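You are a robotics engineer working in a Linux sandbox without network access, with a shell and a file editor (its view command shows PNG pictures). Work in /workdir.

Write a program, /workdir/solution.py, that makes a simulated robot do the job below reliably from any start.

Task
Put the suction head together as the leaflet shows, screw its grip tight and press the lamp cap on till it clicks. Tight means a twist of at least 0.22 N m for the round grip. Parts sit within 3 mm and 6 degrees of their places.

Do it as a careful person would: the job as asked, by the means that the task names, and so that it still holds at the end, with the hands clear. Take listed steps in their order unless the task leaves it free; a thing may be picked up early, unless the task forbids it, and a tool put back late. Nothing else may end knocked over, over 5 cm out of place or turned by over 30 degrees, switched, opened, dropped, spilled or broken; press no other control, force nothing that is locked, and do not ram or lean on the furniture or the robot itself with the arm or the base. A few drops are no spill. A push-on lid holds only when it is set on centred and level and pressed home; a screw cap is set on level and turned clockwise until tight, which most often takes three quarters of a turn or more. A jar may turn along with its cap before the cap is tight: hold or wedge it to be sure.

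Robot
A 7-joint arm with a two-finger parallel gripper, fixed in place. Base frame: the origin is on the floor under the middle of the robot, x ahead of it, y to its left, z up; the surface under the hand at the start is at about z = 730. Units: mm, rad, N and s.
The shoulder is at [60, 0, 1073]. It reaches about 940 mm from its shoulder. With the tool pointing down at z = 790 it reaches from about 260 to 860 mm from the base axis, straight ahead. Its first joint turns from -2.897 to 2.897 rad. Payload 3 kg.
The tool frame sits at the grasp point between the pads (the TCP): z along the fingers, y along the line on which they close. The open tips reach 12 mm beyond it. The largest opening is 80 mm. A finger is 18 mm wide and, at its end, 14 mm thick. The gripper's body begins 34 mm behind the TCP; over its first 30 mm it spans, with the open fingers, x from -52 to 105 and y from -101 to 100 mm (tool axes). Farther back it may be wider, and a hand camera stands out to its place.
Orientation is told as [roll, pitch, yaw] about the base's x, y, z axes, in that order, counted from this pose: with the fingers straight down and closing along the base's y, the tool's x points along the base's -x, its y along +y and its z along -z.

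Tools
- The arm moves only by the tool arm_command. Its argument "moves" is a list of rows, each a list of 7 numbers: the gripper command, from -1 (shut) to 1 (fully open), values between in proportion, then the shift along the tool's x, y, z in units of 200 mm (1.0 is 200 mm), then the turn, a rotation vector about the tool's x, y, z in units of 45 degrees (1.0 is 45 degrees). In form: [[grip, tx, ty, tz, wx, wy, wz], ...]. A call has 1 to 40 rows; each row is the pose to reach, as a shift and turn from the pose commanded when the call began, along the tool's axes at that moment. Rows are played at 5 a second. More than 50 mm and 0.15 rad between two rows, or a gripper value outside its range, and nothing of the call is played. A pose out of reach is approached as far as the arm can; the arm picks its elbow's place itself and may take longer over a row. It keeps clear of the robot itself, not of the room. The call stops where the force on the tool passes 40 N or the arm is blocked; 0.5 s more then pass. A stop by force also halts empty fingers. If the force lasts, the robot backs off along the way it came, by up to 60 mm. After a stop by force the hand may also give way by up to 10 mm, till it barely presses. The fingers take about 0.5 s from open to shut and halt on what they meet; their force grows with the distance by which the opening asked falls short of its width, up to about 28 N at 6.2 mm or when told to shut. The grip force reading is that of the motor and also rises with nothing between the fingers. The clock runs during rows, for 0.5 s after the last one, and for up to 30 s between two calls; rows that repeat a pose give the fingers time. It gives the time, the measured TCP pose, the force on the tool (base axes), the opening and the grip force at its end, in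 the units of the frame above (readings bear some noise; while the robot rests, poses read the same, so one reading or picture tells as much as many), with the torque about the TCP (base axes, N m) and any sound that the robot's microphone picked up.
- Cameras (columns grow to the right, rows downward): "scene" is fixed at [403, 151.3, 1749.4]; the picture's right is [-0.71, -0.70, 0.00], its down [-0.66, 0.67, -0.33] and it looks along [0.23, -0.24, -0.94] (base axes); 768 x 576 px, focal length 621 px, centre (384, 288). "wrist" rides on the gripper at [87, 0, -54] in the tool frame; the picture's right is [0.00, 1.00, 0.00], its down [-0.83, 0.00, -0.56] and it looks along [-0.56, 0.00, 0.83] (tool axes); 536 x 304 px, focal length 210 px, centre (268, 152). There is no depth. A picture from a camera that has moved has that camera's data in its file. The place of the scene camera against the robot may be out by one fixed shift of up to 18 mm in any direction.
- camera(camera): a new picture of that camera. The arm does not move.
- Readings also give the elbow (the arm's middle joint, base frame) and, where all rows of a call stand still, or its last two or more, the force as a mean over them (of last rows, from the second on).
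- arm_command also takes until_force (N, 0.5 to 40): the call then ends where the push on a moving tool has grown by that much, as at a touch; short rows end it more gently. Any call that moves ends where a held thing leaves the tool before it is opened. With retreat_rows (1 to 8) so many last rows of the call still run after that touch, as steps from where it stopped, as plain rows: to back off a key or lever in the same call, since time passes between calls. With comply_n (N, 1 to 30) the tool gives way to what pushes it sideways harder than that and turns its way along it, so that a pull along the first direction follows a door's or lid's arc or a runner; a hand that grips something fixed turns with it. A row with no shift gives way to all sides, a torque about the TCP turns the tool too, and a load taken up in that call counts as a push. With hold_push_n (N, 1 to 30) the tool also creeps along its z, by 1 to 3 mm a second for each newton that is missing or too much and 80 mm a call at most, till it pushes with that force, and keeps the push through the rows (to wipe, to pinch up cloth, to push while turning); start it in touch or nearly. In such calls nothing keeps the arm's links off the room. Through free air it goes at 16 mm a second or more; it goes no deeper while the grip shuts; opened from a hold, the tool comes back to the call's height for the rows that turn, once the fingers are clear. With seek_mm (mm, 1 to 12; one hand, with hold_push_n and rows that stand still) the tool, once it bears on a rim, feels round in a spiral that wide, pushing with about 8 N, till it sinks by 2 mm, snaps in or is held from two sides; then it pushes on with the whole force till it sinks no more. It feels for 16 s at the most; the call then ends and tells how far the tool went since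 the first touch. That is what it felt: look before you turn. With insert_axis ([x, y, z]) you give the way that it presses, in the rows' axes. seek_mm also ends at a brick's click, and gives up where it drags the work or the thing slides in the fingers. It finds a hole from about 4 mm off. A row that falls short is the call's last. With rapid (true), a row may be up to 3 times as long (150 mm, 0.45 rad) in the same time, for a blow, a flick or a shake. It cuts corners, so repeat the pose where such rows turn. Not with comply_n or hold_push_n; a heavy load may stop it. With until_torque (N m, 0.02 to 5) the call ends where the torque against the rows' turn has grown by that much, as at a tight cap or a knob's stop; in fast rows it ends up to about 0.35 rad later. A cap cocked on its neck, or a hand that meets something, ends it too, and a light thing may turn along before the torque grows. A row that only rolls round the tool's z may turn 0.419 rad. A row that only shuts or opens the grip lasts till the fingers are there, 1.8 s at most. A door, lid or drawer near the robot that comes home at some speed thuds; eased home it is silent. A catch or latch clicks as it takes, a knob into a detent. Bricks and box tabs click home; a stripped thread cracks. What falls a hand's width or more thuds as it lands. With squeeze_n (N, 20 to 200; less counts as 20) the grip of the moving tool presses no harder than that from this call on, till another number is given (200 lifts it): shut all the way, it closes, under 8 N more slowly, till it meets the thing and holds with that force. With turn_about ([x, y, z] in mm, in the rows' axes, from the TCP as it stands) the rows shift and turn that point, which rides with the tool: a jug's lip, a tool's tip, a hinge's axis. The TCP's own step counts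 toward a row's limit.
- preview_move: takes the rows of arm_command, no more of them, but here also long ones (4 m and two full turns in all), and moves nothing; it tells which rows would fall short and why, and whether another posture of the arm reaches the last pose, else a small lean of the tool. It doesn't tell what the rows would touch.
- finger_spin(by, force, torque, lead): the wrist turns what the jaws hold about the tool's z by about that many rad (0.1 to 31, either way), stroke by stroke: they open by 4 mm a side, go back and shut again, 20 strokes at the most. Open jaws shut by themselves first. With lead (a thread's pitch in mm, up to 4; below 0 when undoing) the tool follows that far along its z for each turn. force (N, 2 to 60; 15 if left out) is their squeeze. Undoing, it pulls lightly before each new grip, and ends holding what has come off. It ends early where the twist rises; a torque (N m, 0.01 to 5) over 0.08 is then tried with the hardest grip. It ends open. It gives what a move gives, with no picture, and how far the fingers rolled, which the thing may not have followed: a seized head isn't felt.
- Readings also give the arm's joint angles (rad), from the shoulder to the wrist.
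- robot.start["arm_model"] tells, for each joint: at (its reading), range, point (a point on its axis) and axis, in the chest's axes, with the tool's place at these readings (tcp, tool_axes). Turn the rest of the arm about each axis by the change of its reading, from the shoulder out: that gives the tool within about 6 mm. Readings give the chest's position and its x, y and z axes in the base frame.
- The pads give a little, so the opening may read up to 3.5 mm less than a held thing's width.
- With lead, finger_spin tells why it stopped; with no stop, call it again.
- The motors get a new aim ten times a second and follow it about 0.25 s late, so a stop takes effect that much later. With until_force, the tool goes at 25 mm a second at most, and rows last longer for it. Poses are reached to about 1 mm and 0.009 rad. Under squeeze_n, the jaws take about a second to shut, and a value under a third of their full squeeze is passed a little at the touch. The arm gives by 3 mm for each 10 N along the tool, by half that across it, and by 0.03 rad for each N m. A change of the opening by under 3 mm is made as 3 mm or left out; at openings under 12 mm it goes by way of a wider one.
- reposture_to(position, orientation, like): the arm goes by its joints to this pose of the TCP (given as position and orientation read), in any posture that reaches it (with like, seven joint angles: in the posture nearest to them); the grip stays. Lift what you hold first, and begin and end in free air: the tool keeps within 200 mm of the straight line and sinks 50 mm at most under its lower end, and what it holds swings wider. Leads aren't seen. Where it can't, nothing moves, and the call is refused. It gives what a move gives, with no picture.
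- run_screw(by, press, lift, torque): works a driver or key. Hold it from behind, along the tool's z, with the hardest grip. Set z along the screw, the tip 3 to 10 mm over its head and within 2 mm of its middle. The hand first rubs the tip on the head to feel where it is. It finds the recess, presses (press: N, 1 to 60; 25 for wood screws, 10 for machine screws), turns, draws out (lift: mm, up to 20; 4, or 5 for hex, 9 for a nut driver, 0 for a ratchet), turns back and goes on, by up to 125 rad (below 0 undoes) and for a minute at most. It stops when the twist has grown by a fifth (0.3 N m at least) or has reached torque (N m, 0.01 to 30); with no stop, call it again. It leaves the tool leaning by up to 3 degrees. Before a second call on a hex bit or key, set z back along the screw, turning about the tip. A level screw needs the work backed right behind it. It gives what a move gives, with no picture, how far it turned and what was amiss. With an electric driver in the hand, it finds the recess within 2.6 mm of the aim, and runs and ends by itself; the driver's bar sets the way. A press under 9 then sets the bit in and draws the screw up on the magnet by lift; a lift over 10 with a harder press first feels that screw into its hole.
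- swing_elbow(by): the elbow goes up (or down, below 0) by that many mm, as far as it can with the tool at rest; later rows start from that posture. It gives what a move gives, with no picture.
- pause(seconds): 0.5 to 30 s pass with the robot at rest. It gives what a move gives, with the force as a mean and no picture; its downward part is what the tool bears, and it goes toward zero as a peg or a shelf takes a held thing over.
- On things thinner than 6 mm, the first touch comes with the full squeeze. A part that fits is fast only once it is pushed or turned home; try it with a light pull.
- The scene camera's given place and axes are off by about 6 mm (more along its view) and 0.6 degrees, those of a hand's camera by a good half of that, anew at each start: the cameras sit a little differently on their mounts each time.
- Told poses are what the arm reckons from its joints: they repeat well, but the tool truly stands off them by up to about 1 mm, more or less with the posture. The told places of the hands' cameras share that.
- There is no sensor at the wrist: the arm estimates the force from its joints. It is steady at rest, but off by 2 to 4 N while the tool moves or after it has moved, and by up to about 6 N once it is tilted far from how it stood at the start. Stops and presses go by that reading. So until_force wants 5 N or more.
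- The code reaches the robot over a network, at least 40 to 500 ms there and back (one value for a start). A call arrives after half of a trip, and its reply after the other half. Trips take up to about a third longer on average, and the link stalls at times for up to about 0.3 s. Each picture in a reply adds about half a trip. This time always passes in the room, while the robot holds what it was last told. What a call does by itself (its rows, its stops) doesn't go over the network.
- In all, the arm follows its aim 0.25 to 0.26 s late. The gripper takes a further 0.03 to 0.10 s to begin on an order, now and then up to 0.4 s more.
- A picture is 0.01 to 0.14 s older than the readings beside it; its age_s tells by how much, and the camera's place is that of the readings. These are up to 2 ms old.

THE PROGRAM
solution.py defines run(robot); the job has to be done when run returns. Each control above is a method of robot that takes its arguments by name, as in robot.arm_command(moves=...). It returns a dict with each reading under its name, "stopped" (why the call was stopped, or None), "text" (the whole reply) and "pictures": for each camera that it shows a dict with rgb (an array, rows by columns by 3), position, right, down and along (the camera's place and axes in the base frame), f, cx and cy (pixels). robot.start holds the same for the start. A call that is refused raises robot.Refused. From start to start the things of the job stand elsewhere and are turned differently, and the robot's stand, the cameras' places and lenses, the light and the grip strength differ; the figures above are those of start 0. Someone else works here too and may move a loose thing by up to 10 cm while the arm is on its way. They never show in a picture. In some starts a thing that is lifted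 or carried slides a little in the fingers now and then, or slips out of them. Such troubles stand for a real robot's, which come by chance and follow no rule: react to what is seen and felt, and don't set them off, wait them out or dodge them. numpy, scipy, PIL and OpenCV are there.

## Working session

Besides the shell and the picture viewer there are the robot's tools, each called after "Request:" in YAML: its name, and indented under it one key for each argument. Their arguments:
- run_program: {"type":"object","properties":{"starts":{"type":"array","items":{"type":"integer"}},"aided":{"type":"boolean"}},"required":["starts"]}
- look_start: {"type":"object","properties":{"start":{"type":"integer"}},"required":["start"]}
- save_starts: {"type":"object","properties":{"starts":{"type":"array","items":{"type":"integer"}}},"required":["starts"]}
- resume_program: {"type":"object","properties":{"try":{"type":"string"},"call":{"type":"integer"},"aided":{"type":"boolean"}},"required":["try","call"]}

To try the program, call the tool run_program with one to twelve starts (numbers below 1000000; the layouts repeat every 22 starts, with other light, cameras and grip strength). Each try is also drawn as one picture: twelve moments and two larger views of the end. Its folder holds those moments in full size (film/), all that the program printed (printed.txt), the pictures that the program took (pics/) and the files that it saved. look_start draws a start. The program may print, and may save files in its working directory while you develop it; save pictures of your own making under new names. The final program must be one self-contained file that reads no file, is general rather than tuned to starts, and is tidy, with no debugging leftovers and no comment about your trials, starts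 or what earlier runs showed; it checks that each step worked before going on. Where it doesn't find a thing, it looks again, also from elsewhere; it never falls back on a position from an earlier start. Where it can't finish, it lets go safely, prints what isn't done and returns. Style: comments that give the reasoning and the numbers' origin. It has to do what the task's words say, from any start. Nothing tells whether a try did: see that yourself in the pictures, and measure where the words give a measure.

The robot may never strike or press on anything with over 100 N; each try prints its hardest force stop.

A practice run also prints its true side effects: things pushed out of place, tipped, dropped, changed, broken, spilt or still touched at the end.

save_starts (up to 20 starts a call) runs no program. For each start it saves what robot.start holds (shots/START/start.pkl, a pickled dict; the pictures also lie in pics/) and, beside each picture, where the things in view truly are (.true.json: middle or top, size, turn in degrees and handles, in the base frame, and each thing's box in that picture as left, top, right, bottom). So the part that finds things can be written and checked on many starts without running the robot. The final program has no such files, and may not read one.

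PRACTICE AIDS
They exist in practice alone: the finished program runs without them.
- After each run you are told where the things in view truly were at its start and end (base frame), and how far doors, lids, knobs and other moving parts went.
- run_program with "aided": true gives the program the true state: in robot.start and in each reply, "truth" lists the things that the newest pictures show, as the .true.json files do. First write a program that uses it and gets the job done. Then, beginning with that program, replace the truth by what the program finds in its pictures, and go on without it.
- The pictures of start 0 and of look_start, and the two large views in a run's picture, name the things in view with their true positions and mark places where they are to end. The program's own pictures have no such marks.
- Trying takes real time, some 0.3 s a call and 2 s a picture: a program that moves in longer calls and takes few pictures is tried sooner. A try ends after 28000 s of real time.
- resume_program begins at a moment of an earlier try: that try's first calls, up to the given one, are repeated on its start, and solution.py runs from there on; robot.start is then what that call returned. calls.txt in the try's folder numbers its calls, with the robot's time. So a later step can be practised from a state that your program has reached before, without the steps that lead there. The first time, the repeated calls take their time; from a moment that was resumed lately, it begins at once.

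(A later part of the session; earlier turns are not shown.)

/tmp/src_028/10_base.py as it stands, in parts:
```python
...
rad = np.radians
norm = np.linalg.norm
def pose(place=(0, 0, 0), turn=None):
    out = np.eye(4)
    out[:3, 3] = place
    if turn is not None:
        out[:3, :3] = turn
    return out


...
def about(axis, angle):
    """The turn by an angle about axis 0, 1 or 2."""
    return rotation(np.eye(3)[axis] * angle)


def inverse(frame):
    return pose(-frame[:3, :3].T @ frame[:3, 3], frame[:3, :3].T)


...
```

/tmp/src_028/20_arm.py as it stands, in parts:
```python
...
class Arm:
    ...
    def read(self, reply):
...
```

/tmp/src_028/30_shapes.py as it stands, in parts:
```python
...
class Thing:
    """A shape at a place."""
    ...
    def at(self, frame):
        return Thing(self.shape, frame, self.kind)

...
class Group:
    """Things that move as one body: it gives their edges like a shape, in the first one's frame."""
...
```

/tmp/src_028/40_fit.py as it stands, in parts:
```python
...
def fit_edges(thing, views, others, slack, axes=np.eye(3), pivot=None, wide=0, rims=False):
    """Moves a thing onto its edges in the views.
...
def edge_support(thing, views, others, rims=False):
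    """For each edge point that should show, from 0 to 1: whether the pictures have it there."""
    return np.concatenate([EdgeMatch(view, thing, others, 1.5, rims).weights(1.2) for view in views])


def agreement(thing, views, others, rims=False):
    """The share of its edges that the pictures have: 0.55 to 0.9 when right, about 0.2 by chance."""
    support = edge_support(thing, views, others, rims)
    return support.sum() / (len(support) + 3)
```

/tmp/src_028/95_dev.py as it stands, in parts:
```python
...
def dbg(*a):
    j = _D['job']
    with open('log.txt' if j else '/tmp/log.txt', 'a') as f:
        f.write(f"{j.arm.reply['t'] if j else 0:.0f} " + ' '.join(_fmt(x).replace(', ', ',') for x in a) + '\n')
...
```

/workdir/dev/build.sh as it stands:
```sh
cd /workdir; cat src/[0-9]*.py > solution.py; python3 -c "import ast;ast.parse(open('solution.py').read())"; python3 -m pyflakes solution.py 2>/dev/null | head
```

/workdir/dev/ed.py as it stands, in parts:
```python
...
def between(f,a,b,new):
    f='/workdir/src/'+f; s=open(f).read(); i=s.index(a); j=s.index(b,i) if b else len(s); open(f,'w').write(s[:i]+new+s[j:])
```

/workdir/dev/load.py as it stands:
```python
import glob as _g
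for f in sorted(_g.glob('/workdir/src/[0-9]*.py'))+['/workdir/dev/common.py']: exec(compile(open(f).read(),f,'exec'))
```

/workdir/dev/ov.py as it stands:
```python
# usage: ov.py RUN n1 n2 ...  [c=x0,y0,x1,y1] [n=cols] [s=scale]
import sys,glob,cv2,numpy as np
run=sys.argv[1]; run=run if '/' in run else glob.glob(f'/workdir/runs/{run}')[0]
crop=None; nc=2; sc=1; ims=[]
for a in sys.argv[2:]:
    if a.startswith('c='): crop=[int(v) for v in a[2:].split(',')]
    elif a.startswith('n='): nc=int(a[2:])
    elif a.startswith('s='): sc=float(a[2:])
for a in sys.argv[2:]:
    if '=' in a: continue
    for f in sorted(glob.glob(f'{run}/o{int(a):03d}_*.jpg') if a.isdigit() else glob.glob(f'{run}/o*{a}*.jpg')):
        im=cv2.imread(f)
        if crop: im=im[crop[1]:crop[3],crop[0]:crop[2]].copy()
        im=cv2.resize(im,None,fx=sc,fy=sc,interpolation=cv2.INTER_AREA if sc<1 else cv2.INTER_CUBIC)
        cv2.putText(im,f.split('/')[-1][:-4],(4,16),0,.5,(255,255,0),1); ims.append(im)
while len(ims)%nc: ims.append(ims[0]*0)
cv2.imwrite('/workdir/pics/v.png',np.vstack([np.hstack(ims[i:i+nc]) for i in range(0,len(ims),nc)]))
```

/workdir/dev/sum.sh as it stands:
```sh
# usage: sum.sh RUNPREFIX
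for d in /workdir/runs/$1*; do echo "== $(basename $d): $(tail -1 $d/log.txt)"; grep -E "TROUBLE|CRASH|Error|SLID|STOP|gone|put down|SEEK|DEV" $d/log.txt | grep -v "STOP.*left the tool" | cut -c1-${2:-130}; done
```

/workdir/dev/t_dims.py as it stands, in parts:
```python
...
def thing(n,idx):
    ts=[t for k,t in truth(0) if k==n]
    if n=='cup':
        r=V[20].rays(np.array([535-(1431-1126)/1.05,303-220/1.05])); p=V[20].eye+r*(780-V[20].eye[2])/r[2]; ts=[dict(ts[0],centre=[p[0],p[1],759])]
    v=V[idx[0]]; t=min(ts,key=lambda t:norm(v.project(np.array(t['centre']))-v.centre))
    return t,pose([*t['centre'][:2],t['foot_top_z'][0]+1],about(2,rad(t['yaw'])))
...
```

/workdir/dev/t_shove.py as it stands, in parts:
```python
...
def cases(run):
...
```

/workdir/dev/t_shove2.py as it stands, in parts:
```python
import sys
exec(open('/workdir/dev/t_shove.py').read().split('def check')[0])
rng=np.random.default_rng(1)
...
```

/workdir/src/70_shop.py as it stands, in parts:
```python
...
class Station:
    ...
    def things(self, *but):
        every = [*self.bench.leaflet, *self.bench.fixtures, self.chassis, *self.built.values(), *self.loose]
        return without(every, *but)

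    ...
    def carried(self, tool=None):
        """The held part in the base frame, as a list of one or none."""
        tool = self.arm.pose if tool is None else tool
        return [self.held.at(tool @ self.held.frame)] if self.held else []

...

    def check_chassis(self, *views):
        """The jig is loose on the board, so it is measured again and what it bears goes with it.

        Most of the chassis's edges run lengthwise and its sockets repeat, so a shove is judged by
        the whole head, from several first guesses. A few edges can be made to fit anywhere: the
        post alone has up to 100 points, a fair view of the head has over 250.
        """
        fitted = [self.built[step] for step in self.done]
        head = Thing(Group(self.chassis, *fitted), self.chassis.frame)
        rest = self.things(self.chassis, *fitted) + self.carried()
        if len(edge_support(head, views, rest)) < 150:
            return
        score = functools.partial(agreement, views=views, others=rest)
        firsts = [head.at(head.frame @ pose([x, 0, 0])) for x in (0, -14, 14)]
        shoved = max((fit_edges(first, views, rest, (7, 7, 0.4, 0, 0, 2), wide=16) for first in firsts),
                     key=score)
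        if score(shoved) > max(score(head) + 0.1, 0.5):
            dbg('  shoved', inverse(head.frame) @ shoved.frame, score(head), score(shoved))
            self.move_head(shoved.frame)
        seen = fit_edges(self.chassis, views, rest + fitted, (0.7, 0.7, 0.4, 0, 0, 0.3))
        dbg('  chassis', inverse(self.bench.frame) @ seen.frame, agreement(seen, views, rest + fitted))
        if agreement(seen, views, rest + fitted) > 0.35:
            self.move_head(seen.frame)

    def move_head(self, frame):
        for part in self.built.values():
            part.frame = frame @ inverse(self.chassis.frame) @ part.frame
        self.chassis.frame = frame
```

```bash
cd /workdir; sh dev/sum.sh 028 | cut -c1-200; for r in runs/028_*; do echo == $r; grep "TROUBLE\|shoved\|SLID\|drag\|blockers" $r/log.txt | cut -c1-140; done
```

```text
== 028_start103: 1519 END real 2180.77 todo 0
213  put down cup@[579.7,220.0,758.9]/90 yaw 60.00 tilt 22.62
279  put down cup@[579.7,220.0,763.1]/13 yaw -30.00 tilt 47.50
843  put down cell@[599.7,260.0,746.9]/90 yaw 90.00 tilt 7.51
938   held [-0.1,0.03,-0.0]r[-0.0,-0.0,0.0] 0.39 slid [0.5,0.0,-0.4]r[0.0,-1.9,0.0] 0.67 -0.03 SLID
942  put down cell@[599.7,260.0,770.7]/0 yaw 90.00 tilt 43.19
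1242   held [0.08,-0.05,0.0]r[-0.0,-0.1,-0.0] 0.50 slid [-1.15,0.0,0.1]r[-0.0,-1.0,0.0] 0.70 0.02 SLID
== 028_start104: 1261 END real 1940.71 todo 0
580  put down cell@[600.7,310.3,746.5]/90 yaw 90.00 tilt 0.21
668  put down cell@[600.7,310.3,770.2]/0 yaw 90.00 tilt 37.69
762  put down bar@[600.7,310.3,744.2]/0 yaw 90.00 tilt 7.55
1238   lowered left -0.17 off [-0.32,-0.24] [1.5,1.3,0.6] SEEK
== 028_start105: 1416 END real 1976.44 todo 0
369  put down panel@[551.4,282.9,780.1]/0 yaw 60.00 tilt 7.50
426  put down filter@[311.1,608.2,765.1]/0 yaw 120.00 tilt 30.16
991   lowered left -0.73 off [-3.37,-0.05] [2.1,-4.2,6.2] SEEK
== 028_start106: 1570 END real 2310.71 todo 0
240   held [0.11,0.0,0.08]r[-0.0,-0.0,0.0] 0.52 slid [0.19,0.0,-1.17]r[-0.0,0.8,0.0] 0.81 -0.04 SLID
245  put down panel@[590.5,-80.3,780.5]/0 yaw 150.00 tilt 8.23
248 TROUBLE motor stopped in row 5: the held thing left the tool; the commanded pose is 
325  put down panel@[790.5,-120.1,780.5]/0 yaw 30.00 tilt 15.03
394  put down panel@[590.5,-80.3,780.5]/0 yaw 60.00 tilt 29.64
445  put down motor@[650.0,359.8,765.5]/0 yaw 150.00 tilt 37.47
749   gone bar@[645.5,-140.0,744.9]/0 0.15
881 TROUBLE cell stopped in row 5: the held thing left the tool; the commanded pose is 
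1050  put down panel@[650.0,359.8,780.5]/0 yaw 60.00 tilt 0.10
1100  put down bar@[630.6,-180.2,744.6]/0 yaw 90.00 tilt 0.22
1546   lowered left -0.37 off [-0.53,-0.33] [-0.1,3.3,-1.7] SEEK
== runs/028_start103
157   shoved [-0.49,0.12,0.24]r[0.0,-0.0,0.0] 0.68 0.78
343   shoved [0.46,0.03,-0.19]r[0.0,-0.0,0.0] 0.62 0.74
434   shoved [-0.3,-0.22,-0.01]r[-0.0,0.0,-0.1] 0.66 0.77
938   held [-0.1,0.03,-0.0]r[-0.0,-0.0,0.0] 0.39 slid [0.5,0.0,-0.4]r[0.0,-1.9,0.0] 0.67 -0.03 SLID
1173   shoved [-1.25,-0.1,0.12]r[-0.0,0.0,-0.0] 0.52 0.70
1242   held [0.08,-0.05,0.0]r[-0.0,-0.1,-0.0] 0.50 slid [-1.15,0.0,0.1]r[-0.0,-1.0,0.0] 0.70 0.02 SLID
1296   shoved [-0.47,-0.27,-0.24]r[0.0,-0.0,0.0] 0.66 0.77
1306   shoved [-0.38,-0.38,0.11]r[0.0,-0.0,0.0] 0.68 0.79
1380   shoved [-0.58,0.55,0.13]r[-0.0,0.0,-0.1] 0.56 0.80
1442   shoved [-0.71,-0.28,-0.31]r[-0.0,0.0,-0.1] 0.59 0.72
1497   shoved [-0.57,-0.17,-0.63]r[0.0,-0.0,0.1] 0.57 0.67
== runs/028_start104
140   shoved [0.04,0.25,0.29]r[0.0,-0.0,-0.1] 0.66 0.82
173   shoved [-0.21,-0.5,-0.16]r[0.0,-0.0,-0.1] 0.52 0.73
419   shoved [0.21,0.34,0.09]r[0.0,-0.0,-0.0] 0.71 0.83
1160   shoved [-0.47,-0.47,-0.24]r[0.0,-0.0,-0.8] 0.49 0.77
1187   shoved [-0.3,0.23,0.26]r[0.0,-0.0,-0.0] 0.70 0.81
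== runs/028_start105
156   shoved [-0.14,0.34,-0.0]r[0.0,0.0,0.0] 0.60 0.80
310  blockers filter@[425.7,800.4,764.8]/0 panel@[411.5,722.4,780.3]/0
1059   shoved [0.19,0.53,-0.14]r[-0.0,-0.0,-0.2] 0.64 0.77
1184   shoved [0.19,0.3,0.59]r[0.0,0.0,0.2] 0.58 0.78
== runs/028_start106
181   shoved [0.35,0.23,-0.2]r[-0.0,0.0,-0.0] 0.56 0.67
203  blockers motor@[849.7,409.7,764.8]/0 panel@[802.3,310.0,780.6]/0 panel@[801.9,370.2,780.5]/0
240   held [0.11,0.0,0.08]r[-0.0,-0.0,0.0] 0.52 slid [0.19,0.0,-1.17]r[-0.0,0.8,0.0] 0.81 -0.04 SLID
248 TROUBLE motor stopped in row 5: the held thing left the tool; the commanded pose is 
280  blockers motor@[849.3,409.9,765.0]/0 panel@[801.9,370.2,780.5]/0 panel@[808.5,309.2,786.3]/15
347  blockers motor@[849.7,410.6,765.3]/0 panel@[808.5,309.2,786.3]/15
661   shoved [-20.86,-0.35,0.36]r[0.0,-0.0,0.0] 0.67 0.85
668   shoved [7.48,0.47,-0.09]r[-0.0,0.0,-0.0] 0.42 0.83
881 TROUBLE cell stopped in row 5: the held thing left the tool; the commanded pose is 
987  blockers bar@[675.7,-101.3,744.8]/0 panel@[589.4,-80.1,780.5]/0
1146   shoved [-0.46,-0.08,0.02]r[0.0,-0.0,0.0] 0.70 0.81
1348   shoved [-0.76,-0.22,0.31]r[-0.0,0.0,-0.2] 0.63 0.76
1435   shoved [-0.38,-0.64,0.19]r[0.0,-0.0,0.0] 0.53 0.76
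```

View /workdir/runs/028_start106/film.png

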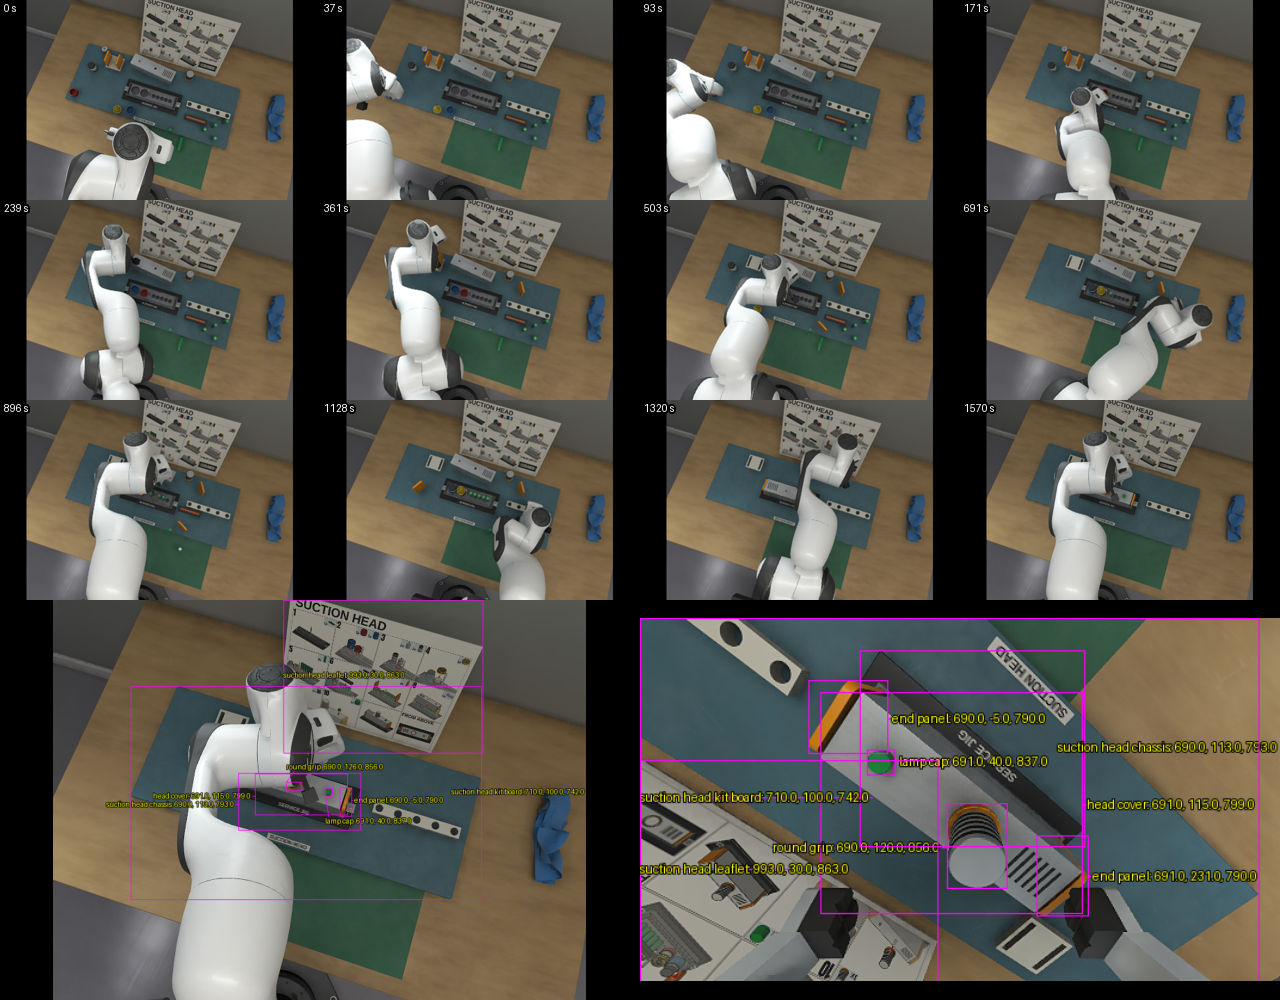

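```bash
cd /workdir; awk '$1>=600 && $1<=745' runs/028_start106/log.txt | cut -c1-170; ls runs/028_start106/*.jpg | sed 's/.*\///' | tr '\n' ' '
```

```text
600   width 37.60 40 39.60 [1.7,0.7,-1.6]
601   held [0.05,0.01,-0.03]r[-0.0,-0.0,-0.0] 0.85 slid [0.42,0.0,-0.26]r[-0.0,0.0,0.0] 0.86 0.01 
604    marks 0.99 [0.99,0.98,0.99,0.98] 213
604  seating yaw 90.05 short 0 gap 4.46
610    marks 0.74 [0.8,0.7,0.8,0.7] 210
610   chassis [0.12,-0.16,-0.02]r[-0.0,0.0,-0.0] 0.78
613    marks 0.91 [0.95,0.87,0.95,0.87] 159
613   chassis [0.25,-0.07,-0.28]r[0.0,-0.0,0.0] 0.77
617   lowered left 0.34 off [-0.5,0.24] [0.2,0.9,-0.8] 
620   chassis [0.01,0.03,-0.32]r[0.0,-0.0,0.0] 0.78
620   seated [0.28,-0.09,0.67] 0.20 0.86
620 STEP cell 8.00 
620   call 432
635   find  cell@[606.1,-187.0,770.5]/0 1215.93 0.64
635  grasp cell@[606.1,-187.0,770.5]/0 pitch 8 at [0.0,0.0,53.7] w 18 36 yaw 93 tilt 8 gap 15 strain 0.50
646   before grip [0.25,0.32,-0.13] 0.53
652   width 17.20 18 40.30 [-0.6,0.8,-1.4]
653   held [-0.05,0.0,0.01]r[0.0,-0.0,-0.0] 0.53 slid [0.27,0.0,-0.82]r[0.0,-1.8,0.0] 0.62 0.00 
656    marks 0.83 [0.82,0.83,0.82,0.83] 47
656  seating yaw 90.06 short 0 gap 2.25
661    marks 0.88 [0.8,0.92,0.8,0.92] 51
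661   shoved [-20.86,-0.35,0.36]r[0.0,-0.0,0.0] 0.67 0.85
661   chassis [-20.84,-0.32,0.08]r[0.0,-0.0,0.0] 0.87
668    marks 0.80 [0.54,0.91,0.54,0.91] 45
668   shoved [7.48,0.47,-0.09]r[-0.0,0.0,-0.0] 0.42 0.83
668   chassis [-13.36,0.14,-0.02]r[-0.0,0.0,-0.0] 0.85
674    marks 0.84 [0.89,0.82,0.89,0.82] 43
674   chassis [-13.39,0.09,-0.06]r[-0.0,0.0,-0.0] 0.86
678   lowered left 0.05 off [-0.42,0.09] [-0.6,1.9,0.0] 
682   chassis [-13.27,-0.02,0.15]r[0.0,-0.0,0.1] 0.83
682   seated [1.11,0.35,0.65] 1.62 0.70
682 STEP cell 29.00 
682   call 477
696   find  cell@[640.4,-229.0,770.3]/0 1880.92 0.66
696  grasp cell@[640.4,-229.0,770.3]/0 pitch 0 at [0.0,0.0,57.8] w 18 36 yaw 3 tilt 0 gap 14.41 strain 0.43
702   before grip [-0.34,-0.09,0.02] 0.63
708   width 17.20 18 39.60 [-0.5,1.5,-0.9]
710   held [-0.09,0.01,-0.01]r[-0.0,-0.1,-0.0] 0.55 slid [-0.13,-0.0,-0.75]r[-0.0,-1.4,0.0] 0.71 -0.02 
713    marks 0.92 [1.0,0.9,1.0,0.9] 52
713  seating yaw 90.11 short 0 gap 5.60
719    marks 0.98 [1.0,0.97,1.0,0.97] 50
719   chassis [-13.69,0.1,-0.14]r[-0.0,0.0,-0.0] 0.85
724    marks 0.93 [0.94,0.92,0.94,0.92] 56
724   chassis [-13.58,0.06,-0.06]r[0.0,-0.0,0.0] 0.84
731   lowered left 0.15 off [0.03,0.54] [0.7,0.7,-0.3] 
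734   chassis [-13.71,0.22,-0.1]r[0.0,-0.0,0.0] 0.81
734   seated [1.47,0.53,0.55] 1.24 0.73
734 STEP cell 50.00 
734   call 518
o001_review_mount.jpg o002_review_mount.jpg o003_above_mount.jpg o004_held_mount.jpg o005_hover_mount.jpg o006_hover_mount.jpg o007_seated_mount.jpg o008_review_cup.jpg o009_review_cup.jpg o010_above_cup.jpg o011_held_cup.jpg o012_hover_cup.jpg o013_hover_cup.jpg o014_seated_cup.jpg o015_review_motor.jpg o016_review_motor.jpg o017_review_panel.jpg o018_review_panel.jpg o019_above_panel.jpg o020_held_panel.jpg o021_review_motor.jpg o022_review_motor.jpg o023_review_panel.jpg o024_review_panel.jpg o025_above_panel.jpg o026_held_panel.jpg o027_review_motor.jpg o028_review_motor.jpg o029_review_panel.jpg o030_review_panel.jpg o031_above_panel.jpg o032_held_panel.jpg o033_review_motor.jpg o034_review_motor.jpg o035_above_motor.jpg o036_held_motor.jpg o037_review_motor.jpg o038_review_motor.jpg o039_above_motor.jpg o040_held_motor.jpg o041_hover_motor.jpg o042_hover_motor.jpg o043_seated_motor.jpg o044_review_filter.jpg o045_review_filter.jpg o046_above_filter.jpg o047_held_filter.jpg o048_hover_filter.jpg o049_hover_filter.jpg o050_seated_filter.jpg o051_review_impeller.jpg o052_review_impeller.jpg o053_above_impeller.jpg o054_held_impeller.jpg o055_hover_impeller.jpg o056_hover_impeller.jpg o057_seated_impeller.jpg o058_review_cell.jpg o059_review_cell.jpg o060_above_cell.jpg o061_held_cell.jpg o062_hover_cell.jpg o063_hover_cell.jpg o064_hover_cell.jpg o065_seated_cell.jpg o066_review_cell.jpg o067_review_cell.jpg o068_above_cell.jpg o069_held_cell.jpg o070_hover_cell.jpg o071_hover_cell.jpg o072_seated_cell.jpg o073_review_cell.jpg o074_review_cell.jpg o075_above_cell.jpg o076_held_cell.jpg o077_hover_cell.jpg o078_hover_cell.jpg o079_seated_cell.jpg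 o080_review_cell.jpg o081_review_cell.jpg o082_above_cell.jpg o083_held_cell.jpg o084_hover_cell.jpg o085_hover_cell.jpg o086_seated_cell.jpg o087_review_cell.jpg o088_review_cell.jpg o089_above_cell.jpg o090_held_cell.jpg o091_review_cell.jpg o092_review_cell.jpg o093_above_cell.jpg o094_held_cell.jpg o095_hover_cell.jpg o096_hover_cell.jpg o097_seated_cell.jpg o098_review_bar.jpg o099_review_bar.jpg o100_review_panel.jpg o101_review_panel.jpg o102_above_panel.jpg o103_held_panel.jpg o104_review_bar.jpg o105_review_bar.jpg o106_above_bar.jpg o107_held_bar.jpg o108_review_bar.jpg o109_review_bar.jpg o110_above_bar.jpg o111_held_bar.jpg o112_hover_bar.jpg o113_hover_bar.jpg o114_seated_bar.jpg o115_review_panel.jpg o116_review_panel.jpg o117_above_panel.jpg o118_held_panel.jpg o119_hover_panel.jpg o120_hover_panel.jpg o121_seated_panel.jpg o122_review_panel.jpg o123_review_panel.jpg o124_above_panel.jpg o125_held_panel.jpg o126_hover_panel.jpg o127_hover_panel.jpg o128_seated_panel.jpg o129_review_cover.jpg o130_review_cover.jpg o131_above_cover.jpg o132_held_cover.jpg o133_hover_cover.jpg o134_hover_cover.jpg o135_seated_cover.jpg o136_review_grip.jpg o137_review_grip.jpg o138_above_grip.jpg o139_held_grip.jpg o140_hover_grip.jpg o141_hover_grip.jpg o142_seated_grip.jpg o143_seated_grip.jpg o144_seated_grip.jpg o145_review_cap.jpg o146_review_cap.jpg o147_above_cap.jpg o148_held_cap.jpg o149_hover_cap.jpg o150_hover_cap.jpg o151_seated_cap.jpg 
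```

```bash
cd /workdir; python3 dev/ov.py 028_start106 57 62 63 64 s=0.8; python3 -c "
from PIL import Image; print(Image.open('/workdir/pics/v.png').size)"; cat dev/common.py; cat dev/t_shove.py
```

```text
(1716, 972)
import glob,json,pickle,re,os,time
from PIL import Image
NAMES={'dust cup':'cup','filter cartridge':'filter','motor mount':'mount','fan motor':'motor','impeller':'impeller','battery cell':'cell','contact bar':'bar','end panel':'panel','head cover':'cover','round grip':'grip','lamp cap':'cap'}
NOMINAL=pose([87,0,-54],np.array([[0,1,0],[-.827,0,-.5622],[-.5622,0,.827]]).T)
def load_pics(run):
    out=[]
    for f in sorted(glob.glob(f'{run}/pics/*_wrist.json'))[1:]:
        c={k:(np.array(v) if isinstance(v,list) else v) for k,v in json.load(open(f)).items()}; c['rgb']=np.array(Image.open(f[:-4]+'png').convert('RGB')); out.append(c)
    return out
def mkview(c,mount=np.eye(4),width=80,gain=1.):
    v=View(c,mount,gain=gain); v.hand=Thing(fingers(width),v.told@inverse(NOMINAL)); return v
def truth(s):
    th={}
    for k in (s%22,s%22+22):
        for cam in ('scene','wrist'):
            f=f'/workdir/shots/{k}/pics/000_{cam}.true.json'
            if os.path.exists(f):
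                for t in json.load(open(f))['things']:
                    if t['name'] in NAMES and not any(n==NAMES[t['name']] and norm(np.subtract(c,t['centre']))<5 for n,c in th): th[NAMES[t['name']],tuple(t['centre'])]=t
    return [(k[0],t) for k,t in th.items()]
def true_chassis(s):
    ps=[t for n,t in truth(s) if n=='panel']; R=about(2,rad(ps[0]['yaw'])); m=np.mean([t['centre'] for t in ps],0)
    return pose([*(m+R@[240,-112,0])[:2],738],R)
def draw(view,things,others=(),sc=2,col=(0,255,255)):
    im=cv2.resize(np.clip(view.image*1.4,0,255).astype(np.uint8)[...,::-1],None,fx=sc,fy=sc,interpolation=cv2.INTER_CUBIC)
    for t in things:
        m=EdgeMatch(view,t,[o for o in others if o is not t],1.5)
        for u,w in zip(view.project(m.points),m.weights(1.2)): cv2.circle(im,(int((u[0]+.5)*sc),int((u[1]+.5)*sc)),1 if sc>2 else 0,col if w>.3 else (0,0,255),-1)
    return im
def tile(ims,nc,f='/workdir/pics/v.png'):
    ims=list(ims)
    while len(ims)%nc: ims.append(ims[0]*0)
    cv2.imwrite(f,np.vstack([np.hstack(ims[i:i+nc]) for i in range(0,len(ims),nc)]))
np.set_printoptions(suppress=True,linewidth=200)

def board_gain(c):
    v=View(c); m=colour_scores(v.image)[COLOUR['board']]>-.5
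    return BOARD_RGB/np.median(v.image[m],0)

def load_run(run):
    """records of a dev run: each with .view, .things, .held"""
    recs=pickle.load(open(f'/workdir/runs/{run}/views.pkl','rb')); pics={}
    for f in sorted(glob.glob(f'/workdir/runs/{run}/pics/*_wrist.json'))[1:]:
        c=json.load(open(f)); pics.setdefault(tuple(c['position']),[]).append((f,c))
    for r in recs:
        f,c=pics[tuple(np.round(r['key'],1).tolist())].pop(0); r['file']=f[:-4]+'png'; r['c']=c
    return recs
def shape_of(k):
    return SHAPES.get(k) or dict({n:s for n,(s,_) in FIXTURES.items()},leaflet=LEAFLET[0],foot=WEDGE,wedge=WEDGE)[k]
def unpack(l): return [Thing(shape_of(k),f,k) for k,f in l]
def rview(r):
    c=dict(r['c']); c['rgb']=np.array(Image.open(r['file']).convert('RGB'))
    return View(c,r['tool']@r['mount'],Thing(fingers(max(r['width'],0)),r['tool']),r['gain'])
import sys
exec(open('/workdir/dev/load.py').read())
def cases(run):
    recs=load_run(run); L=open(f'/workdir/runs/{run}/log.txt').read().split('\n')
    for i,l in enumerate(L):
        if '  chassis [' not in l: continue
        t=int(l.split()[0]); rs=[r for r in recs if abs(r['t']-t)<=.51]
        if not rs: continue
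        if run=='026_start80' and t>1400: break
        r=rs[-1]; th=unpack(r['things']); k=[x.kind for x in th].index('chassis'); ch=th[k]
        built=[]
        for x,s in zip(th[k+1:],STEPS):
            if x.kind==s.kind and norm((inverse(ch.frame)@x.frame)[:3,3]-[s.x,0,s.home])<8: built.append(x)
            else: break
        if ' seated ' in L[i+1]: built=built[:-1]
        yield t,rview(r),ch,built,without(th,ch,*built)+unpack(r['held'])
def check(v,ch,built,rest):
    seen=fit_edges(ch,[v],rest+built,(0.7,0.7,0.4,0,0,0.3))
    head=Thing(Group(ch,*built),ch.frame)
    sh=fit_edges(head,[v],rest,(7,7,0.4,0,0,2),wide=16)
    a,b=(edge_support(x,[v],rest) for x in (head.at(seen.frame),sh))
    return seen,sh,a,b
rng=np.random.default_rng(1)
for run in sys.argv[1].split(','):
    out=[]
    for t,v,ch,built,rest in cases(run):
        t0=time.time(); seen,sh,a,b=check(v,ch,built,rest); dt=time.time()-t0
        d=inverse(seen.frame)@sh.frame
        row=dict(t=t,n=len(built),a=a.sum(),na=len(a),b=b.sum(),nb=len(b),d=d[:2,3],yaw=np.degrees(heading(d)),dt=dt)
        # synthetic shove
        ang=rng.uniform(0,6.28); m=rng.uniform(4,14); D=seen.frame@pose([m*np.cos(ang),m*np.sin(ang),0],about(2,rad(rng.uniform(-2,2))))@inverse(ch.frame)
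        s2,sh2,a2,b2=check(v,ch.at(D@ch.frame),[x.at(D@x.frame) for x in built],rest)
        row.update(m=m,a2=a2.sum(),na2=len(a2),b2=b2.sum(),nb2=len(b2),e1=norm((inverse(seen.frame)@s2.frame)[:2,3]),e2=norm((inverse(seen.frame)@sh2.frame)[:2,3]))
        out.append(row)
    pickle.dump(out,open(f'/tmp/shove_{run}.pkl','wb')); print(run,len(out),np.mean([r['dt'] for r in out]))
```

View /workdir/pics/v.png

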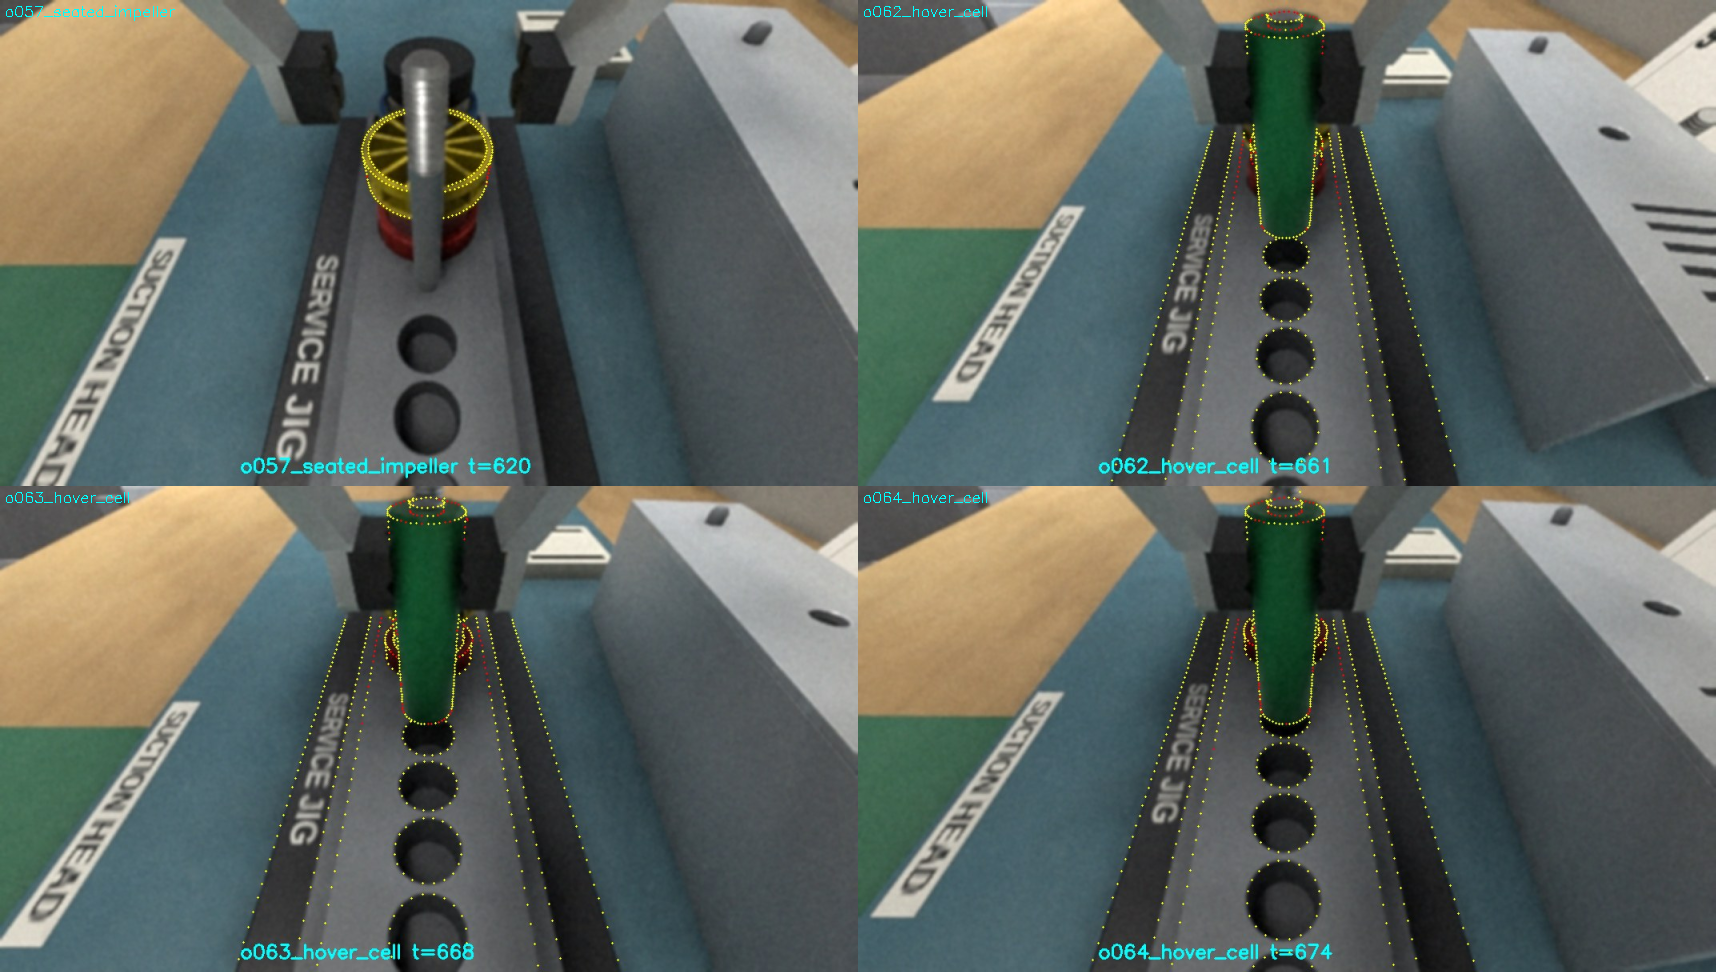

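```bash
cd /workdir; cat > dev/t_shove3.py <<'E'
import sys
exec(open('/workdir/dev/t_shove.py').read().split('def check')[0])
rng=np.random.default_rng(1)
def probe(v,ch,built,rest):
    head=Thing(Group(ch,*built),ch.frame); n=len(edge_support(head,[v],rest))
    if n<150: return None
    near=fit_edges(head,[v],rest,(0.7,0.7,0.4,0,0,0.3))
    c=[fit_edges(head.at(head.frame@pose([x,0,0])),[v],rest,(7,7,0.4,0,0,2),wide=16) for x in (0,-14,14)]
    return dict(n=n,raw=agreement(head,[v],rest),fr=[x.frame for x in [near]+c],sc=[agreement(x,[v],rest) for x in [near]+c],start=head.frame)
for run in sys.argv[1].split(','):
    out=[]
    for t,v,ch,built,rest in cases(run):
        if run=='028_start106' and t==668: continue
        a=probe(v,ch,built,rest)
        if not a: continue
        ang=rng.uniform(0,6.28) if rng.uniform()<.5 else rng.choice([0,np.pi]); m=rng.uniform(2,16)
        D=a['fr'][0]@pose([m*np.cos(ang),m*np.sin(ang),0],about(2,rad(rng.uniform(-1.5,1.5))))@inverse(ch.frame)
        b=probe(v,ch.at(D@ch.frame),[x.at(D@x.frame) for x in built],rest)
        out.append(dict(run=run,t=t,nb=len(built),a=a,b=b,m=m,ang=ang))
    pickle.dump(out,open(f'/tmp/sh3_{run}.pkl','wb')); print(run,len(out),flush=True)
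E
export OMP_NUM_THREADS=1 OPENBLAS_NUM_THREADS=1
(timeout 560 python3 dev/t_shove3.py 028_start106,028_start103,026_start79,026_start80,026_start67,026_start68,026_start109,026_start78 &
timeout 560 python3 dev/t_shove3.py 028_start104,028_start105,026_start81,026_start82,026_start83,026_start85,026_start86,026_start93; wait)
```

```text
028_start106 50
028_start104 49
028_start103 48
028_start105 48
026_start81 51
026_start79 60
026_start80 47
026_start82 50
026_start83 49
026_start67 49
026_start85 53
026_start68 57
026_start86 49
026_start109 51
026_start93 49
026_start78 53
```

```bash
cd /workdir; cat > /tmp/an.py <<'E'
exec(open('/workdir/dev/load.py').read())
R=[r for f in sorted(glob.glob('/tmp/sh3_*.pkl')) for r in pickle.load(open(f,'rb'))]
print(len(R))
near=np.array([r['a']['sc'][0] for r in R]); print('near pct',np.percentile(near,[0,1,5,25,50]))
for r in R:
    a=r['a']; d=[norm((inverse(a['fr'][0])@f)[:2,3]) for f in a['fr'][1:]]
    far=[(s-a['sc'][0],round(x,1)) for s,x in zip(a['sc'][1:],d) if x>1.5]
    if a['sc'][0]<.58 or (far and max(far)[0]>-0.02): print(r['run'],r['t'],r['nb'],a['n'],round(a['raw'],2),np.round(a['sc'],2),np.round(d,1))
def decide(a,trig,marg,pen,firsts=3):
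    if a['sc'][0]>=trig: return a['fr'][0]
    c=[(s-pen*norm((inverse(a['start'])@f)[:2,3]),f) for s,f in list(zip(a['sc'][1:],a['fr'][1:]))[:firsts]]
    s,f=max(c,key=lambda x:x[0])
    return f if s>max(a['sc'][0]+marg,.5) else a['fr'][0]
for firsts in (1,3):
  for trig in (.55,.65,.75,1):
    for marg,pen in ((.05,0),(.1,0),(.15,0),(.05,.005),(.03,.008)):
        fa=sum(norm((inverse(r['a']['fr'][0])@decide(r['a'],trig,marg,pen,firsts))[:2,3])>1.5 for r in R)
        e=np.array([norm((inverse(r['a']['fr'][0])@decide(r['b'],trig,marg,pen,firsts))[:2,3]) for r in R if r['b']]); m=np.array([r['m'] for r in R if r['b']])
        print(firsts,trig,marg,pen,'false',fa,'ok small %.3f big %.3f'%((e<1.5)[m<7].mean(),(e<1.5)[m>=7].mean()),'worse',(e>m+2).sum(),(e>m+2)[m<7].sum())
E
python3 /tmp/an.py
```

```text
813
near pct [0.47370081 0.52861747 0.66617405 0.74014868 0.77762015]
026_start109 447 5 403 0.85 [0.86 0.86 0.85 0.74] [ 0.  21.1 21. ]
026_start67 1328 15 812 0.53 [0.57 0.57 0.56 0.56] [0.1 0.1 0.1]
026_start79 153 0 339 0.18 [0.65 0.78 0.78 0.78] [2.  2.1 2. ]
026_start79 157 0 327 0.61 [0.62 0.76 0.76 0.62] [2.1 2.1 1.3]
026_start79 176 0 335 0.56 [0.64 0.76 0.63 0.6 ] [ 1.3 22.3 22.3]
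026_start79 291 0 949 0.23 [0.53 0.84 0.84 0.84] [3.2 3.2 3.2]
026_start79 291 0 949 0.23 [0.53 0.84 0.84 0.84] [3.2 3.2 3.2]
026_start79 774 5 411 0.48 [0.81 0.81 0.79 0.81] [ 0.  20.9  0. ]
026_start80 1274 14 781 0.33 [0.51 0.7  0.7  0.7 ] [12. 12. 12.]
026_start80 1277 14 768 0.43 [0.48 0.69 0.69 0.69] [12.3 12.2 12.3]
026_start80 1304 14 781 0.41 [0.47 0.71 0.71 0.71] [12.3 12.3 12.3]
026_start80 1310 14 766 0.43 [0.49 0.7  0.66 0.7 ] [12.3 13.5 12.3]
026_start80 1338 14 779 0.45 [0.48 0.69 0.69 0.69] [12.4 12.4 12.4]
026_start80 1344 14 766 0.41 [0.49 0.68 0.68 0.68] [12.3 12.2 12.3]
026_start80 1396 14 835 0.46 [0.52 0.75 0.75 0.75] [11.9 11.9 11.9]
026_start80 1396 14 835 0.46 [0.52 0.75 0.75 0.75] [11.9 11.9 11.9]
028_start106 661 5 406 0.67 [0.85 0.85 0.85 0.85] [ 0. 21.  0.]
028_start106 674 5 365 0.85 [0.85 0.85 0.85 0.76] [ 0.  20.9 21. ]
1 0.55 0.05 0 false 10 ok small 0.653 big 0.726 worse 16 4
1 0.55 0.1 0 false 10 ok small 0.653 big 0.726 worse 14 4
1 0.55 0.15 0 false 10 ok small 0.646 big 0.724 worse 13 3
1 0.55 0.05 0.005 false 10 ok small 0.653 big 0.726 worse 14 4
1 0.55 0.03 0.008 false 10 ok small 0.653 big 0.722 worse 14 4
1 0.65 0.05 0 false 11 ok small 0.932 big 0.847 worse 21 4
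1 0.65 0.1 0 false 11 ok small 0.932 big 0.847 worse 17 4
1 0.65 0.15 0 false 10 ok small 0.898 big 0.844 worse 13 3
1 0.65 0.05 0.005 false 11 ok small 0.932 big 0.847 worse 18 4
1 0.65 0.03 0.008 false 11 ok small 0.932 big 0.844 worse 18 4
1 0.75 0.05 0 false 12 ok small 0.983 big 0.871 worse 21 4
1 0.75 0.1 0 false 12 ok small 0.969 big 0.871 worse 17 4
1 0.75 0.15 0 false 10 ok small 0.918 big 0.855 worse 13 3
1 0.75 0.05 0.005 false 12 ok small 0.976 big 0.871 worse 18 4
1 0.75 0.03 0.008 false 12 ok small 0.980 big 0.865 worse 18 4
1 1 0.05 0 false 12 ok small 0.983 big 0.873 worse 21 4
1 1 0.1 0 false 12 ok small 0.969 big 0.871 worse 17 4
1 1 0.15 0 false 10 ok small 0.918 big 0.855 worse 13 3
1 1 0.05 0.005 false 12 ok small 0.976 big 0.871 worse 18 4
1 1 0.03 0.008 false 12 ok small 0.980 big 0.865 worse 18 4
3 0.55 0.05 0 false 10 ok small 0.653 big 0.805 worse 4 4
3 0.55 0.1 0 false 10 ok small 0.653 big 0.805 worse 4 4
3 0.55 0.15 0 false 10 ok small 0.646 big 0.803 worse 3 3
3 0.55 0.05 0.005 false 10 ok small 0.653 big 0.805 worse 4 4
3 0.55 0.03 0.008 false 10 ok small 0.653 big 0.803 worse 4 4
3 0.65 0.05 0 false 11 ok small 0.932 big 0.956 worse 4 4
3 0.65 0.1 0 false 11 ok small 0.932 big 0.956 worse 4 4
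3 0.65 0.15 0 false 10 ok small 0.901 big 0.952 worse 3 3
3 0.65 0.05 0.005 false 11 ok small 0.932 big 0.956 worse 4 4
3 0.65 0.03 0.008 false 11 ok small 0.932 big 0.954 worse 4 4
3 0.75 0.05 0 false 12 ok small 0.983 big 0.979 worse 4 4
3 0.75 0.1 0 false 12 ok small 0.969 big 0.979 worse 4 4
3 0.75 0.15 0 false 10 ok small 0.922 big 0.963 worse 3 3
3 0.75 0.05 0.005 false 12 ok small 0.976 big 0.979 worse 4 4
3 0.75 0.03 0.008 false 12 ok small 0.980 big 0.975 worse 4 4
3 1 0.05 0 false 12 ok small 0.983 big 0.981 worse 4 4
3 1 0.1 0 false 12 ok small 0.969 big 0.979 worse 4 4
3 1 0.15 0 false 10 ok small 0.922 big 0.963 worse 3 3
3 1 0.05 0.005 false 12 ok small 0.976 big 0.979 worse 4 4
3 1 0.03 0.008 false 12 ok small 0.980 big 0.975 worse 4 4
```

```bash
cd /workdir; cat > /tmp/e.py <<'E'
exec(open('/workdir/dev/ed.py').read())
between('70_shop.py', "    def check_chassis(self, *views):", "    def move_head(", '''    def check_chassis(self, *views):
        """The jig is loose on the board, so it is measured again and what it bears goes with it.

        Most of the chassis's edges run lengthwise and its sockets repeat every 21 mm. So a shove is
        judged by the whole head, and the longer it is, the better it has to fit. A few edges can be
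        made to fit anywhere: the post alone has up to 100 points, a fair view of the head over 250.
        """
        def merit(thing):
            return agreement(thing, views, rest) - 0.005 * norm((thing.frame - head.frame)[:3, 3])

        fitted = [self.built[step] for step in self.done]
        head = Thing(Group(self.chassis, *fitted), self.chassis.frame)
        rest = self.things(self.chassis, *fitted) + self.carried()
        if len(edge_support(head, views, rest)) < 150:
            return
        creep, shove = (0.7, 0.7, 0.4, 0, 0, 0.3), (7, 7, 0.4, 0, 0, 2)
        firsts = [head.at(head.frame @ pose([x, 0, 0])) for x in (0, -14, 14)]
        shoved = max((fit_edges(first, views, rest, shove, wide=16) for first in firsts), key=merit)
        if merit(shoved) > max(merit(fit_edges(head, views, rest, creep)) + 0.05, 0.5):
            dbg('  shoved', inverse(head.frame) @ shoved.frame, merit(head), merit(shoved))
            self.move_head(shoved.frame)
        seen = fit_edges(self.chassis, views, rest + fitted, creep)
        dbg('  chassis', inverse(self.bench.frame) @ seen.frame, agreement(seen, views, rest + fitted))
        if agreement(seen, views, rest + fitted) > 0.35:
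            self.move_head(seen.frame)

''')
E
python3 /tmp/e.py; export OMP_NUM_THREADS=1 OPENBLAS_NUM_THREADS=1; (python3 dev/t_shove2.py 028_start106,028_start103 & python3 dev/t_shove2.py 028_start104,028_start105; wait); cat src/30_shapes.py | sed -n 185,241p
```

```text
     syn 028_start104 464 7 14 259 14.0
028_start104 49 48
     syn 028_start105 906 10 15 304 15.3
028_start105 48 47
028_start106 668 5 [7.5 0.5] -0.0 0.47
     syn 028_start106 724 6 14 259 14.0
     syn 028_start106 1142 10 12 261 11.8
     syn 028_start106 1245 12 14 211 14.1
028_start106 51 48
028_start103 48 48
        rows = [edge for solid in self.solids for edge in solid.edges(eye, gap)]
        points, tangents = (np.vstack(r) for r in zip(*rows))
        shown = ~self.hides(eye, points)
        return points[shown], tangents[shown]


class Thing:
    """A shape at a place."""

    def __init__(self, shape, frame, kind=None):
        self.shape, self.frame, self.kind = shape, frame, kind

    def at(self, frame):
        return Thing(self.shape, frame, self.kind)

    @property
    def middle(self):
        return apply(self.frame, self.shape.middle)

    @property
    def top(self):
        return apply(self.frame, self.shape.corners)[:, 2].max()

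    @property
    def bottom(self):
        return apply(self.frame, self.shape.corners)[:, 2].min()

    def distance(self, points):
        return self.shape.distance(apply(inverse(self.frame), points))

    def edges(self, eye, gap):
        points, tangents = self.shape.edges(apply(inverse(self.frame), eye), gap)
        return apply(self.frame, points), tangents @ self.frame[:3, :3].T


class Group:
    """Things that move as one body: it gives their edges like a shape, in the first one's frame."""

    def __init__(self, first, *rest):
        self.things = [thing.at(inverse(first.frame) @ thing.frame) for thing in (first, *rest)]
        self.middle, self.reach = first.shape.middle, first.shape.reach

    def edges(self, eye, gap):
        points, tangents = (np.vstack(r) for r in zip(*(thing.edges(eye, gap) for thing in self.things)))
        shown = ~hidden(eye, points, self.things)
        return points[shown], tangents[shown]


def hidden(eye, points, things):
    """Which points lie behind one of the things, as seen from the eye."""
    out = np.zeros(len(points), bool)
    rays = unit(points - eye)
    for thing in things:
        if (norm(np.cross(rays, thing.middle - eye), axis=1) < thing.shape.reach).any():
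            back = inverse(thing.frame)
            out |= thing.shape.hides(apply(back, eye), apply(back, points))
    return out
```

```bash
cd /workdir; awk '$1>=940 && $1<=1010' runs/028_start105/log.txt | cut -c1-170; grep -h "seated" runs/028_start10*/log.txt | awk '{print $3}' | tr -d '[]' | awk -F, '{d=sqrt($1*$1+$2*$2); if (d>1.5) print $0}'
```

```text
942   before grip [0.43,0.64,-0.25] 0.80
948   width 57.40 58 30.10 [0.4,-0.5,-1.1]
949   held [-0.14,-0.04,-0.02]r[0.0,0.0,0.0] 0.80 slid [-0.07,-0.0,-0.14]r[0.0,-0.0,0.0] 0.80 -0.01 
954    marks 0.98 [0.98,0.98,1.0,0.97] 202
954  seating yaw 134.98 short 0 gap 8.86
960    marks 0.84 [0.76,0.96,0.3,0.94] 210
960   chassis [0.15,0.15,0.13]r[0.0,0.0,0.0] 0.85
964    marks 0.95 [0.91,1.0,0.42,1.0] 177
964   chassis [0.15,0.2,0.13]r[0.0,0.0,0.0] 0.84
972   lowered left 13.27 off [-0.04,0.17] [-0.8,-0.4,-2.4] 
991   lowered left -0.73 off [-3.37,-0.05] [2.1,-4.2,6.2] SEEK
996   chassis [0.06,0.2,0.15]r[0.0,0.0,0.0] 0.82
996   seated [-0.56,1.11,-0.89] 0.51 0.80
996 STEP panel 118.00 
996   call 583
1.47,0.53,0.55
```

```bash
cd /workdir; sh dev/build.sh; rm -rf /tmp/src_029; cp -r src /tmp/src_029; python3 -c "import ast;ast.parse(open('/workdir/solution.py').read())"
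```

```text
(no output)
```

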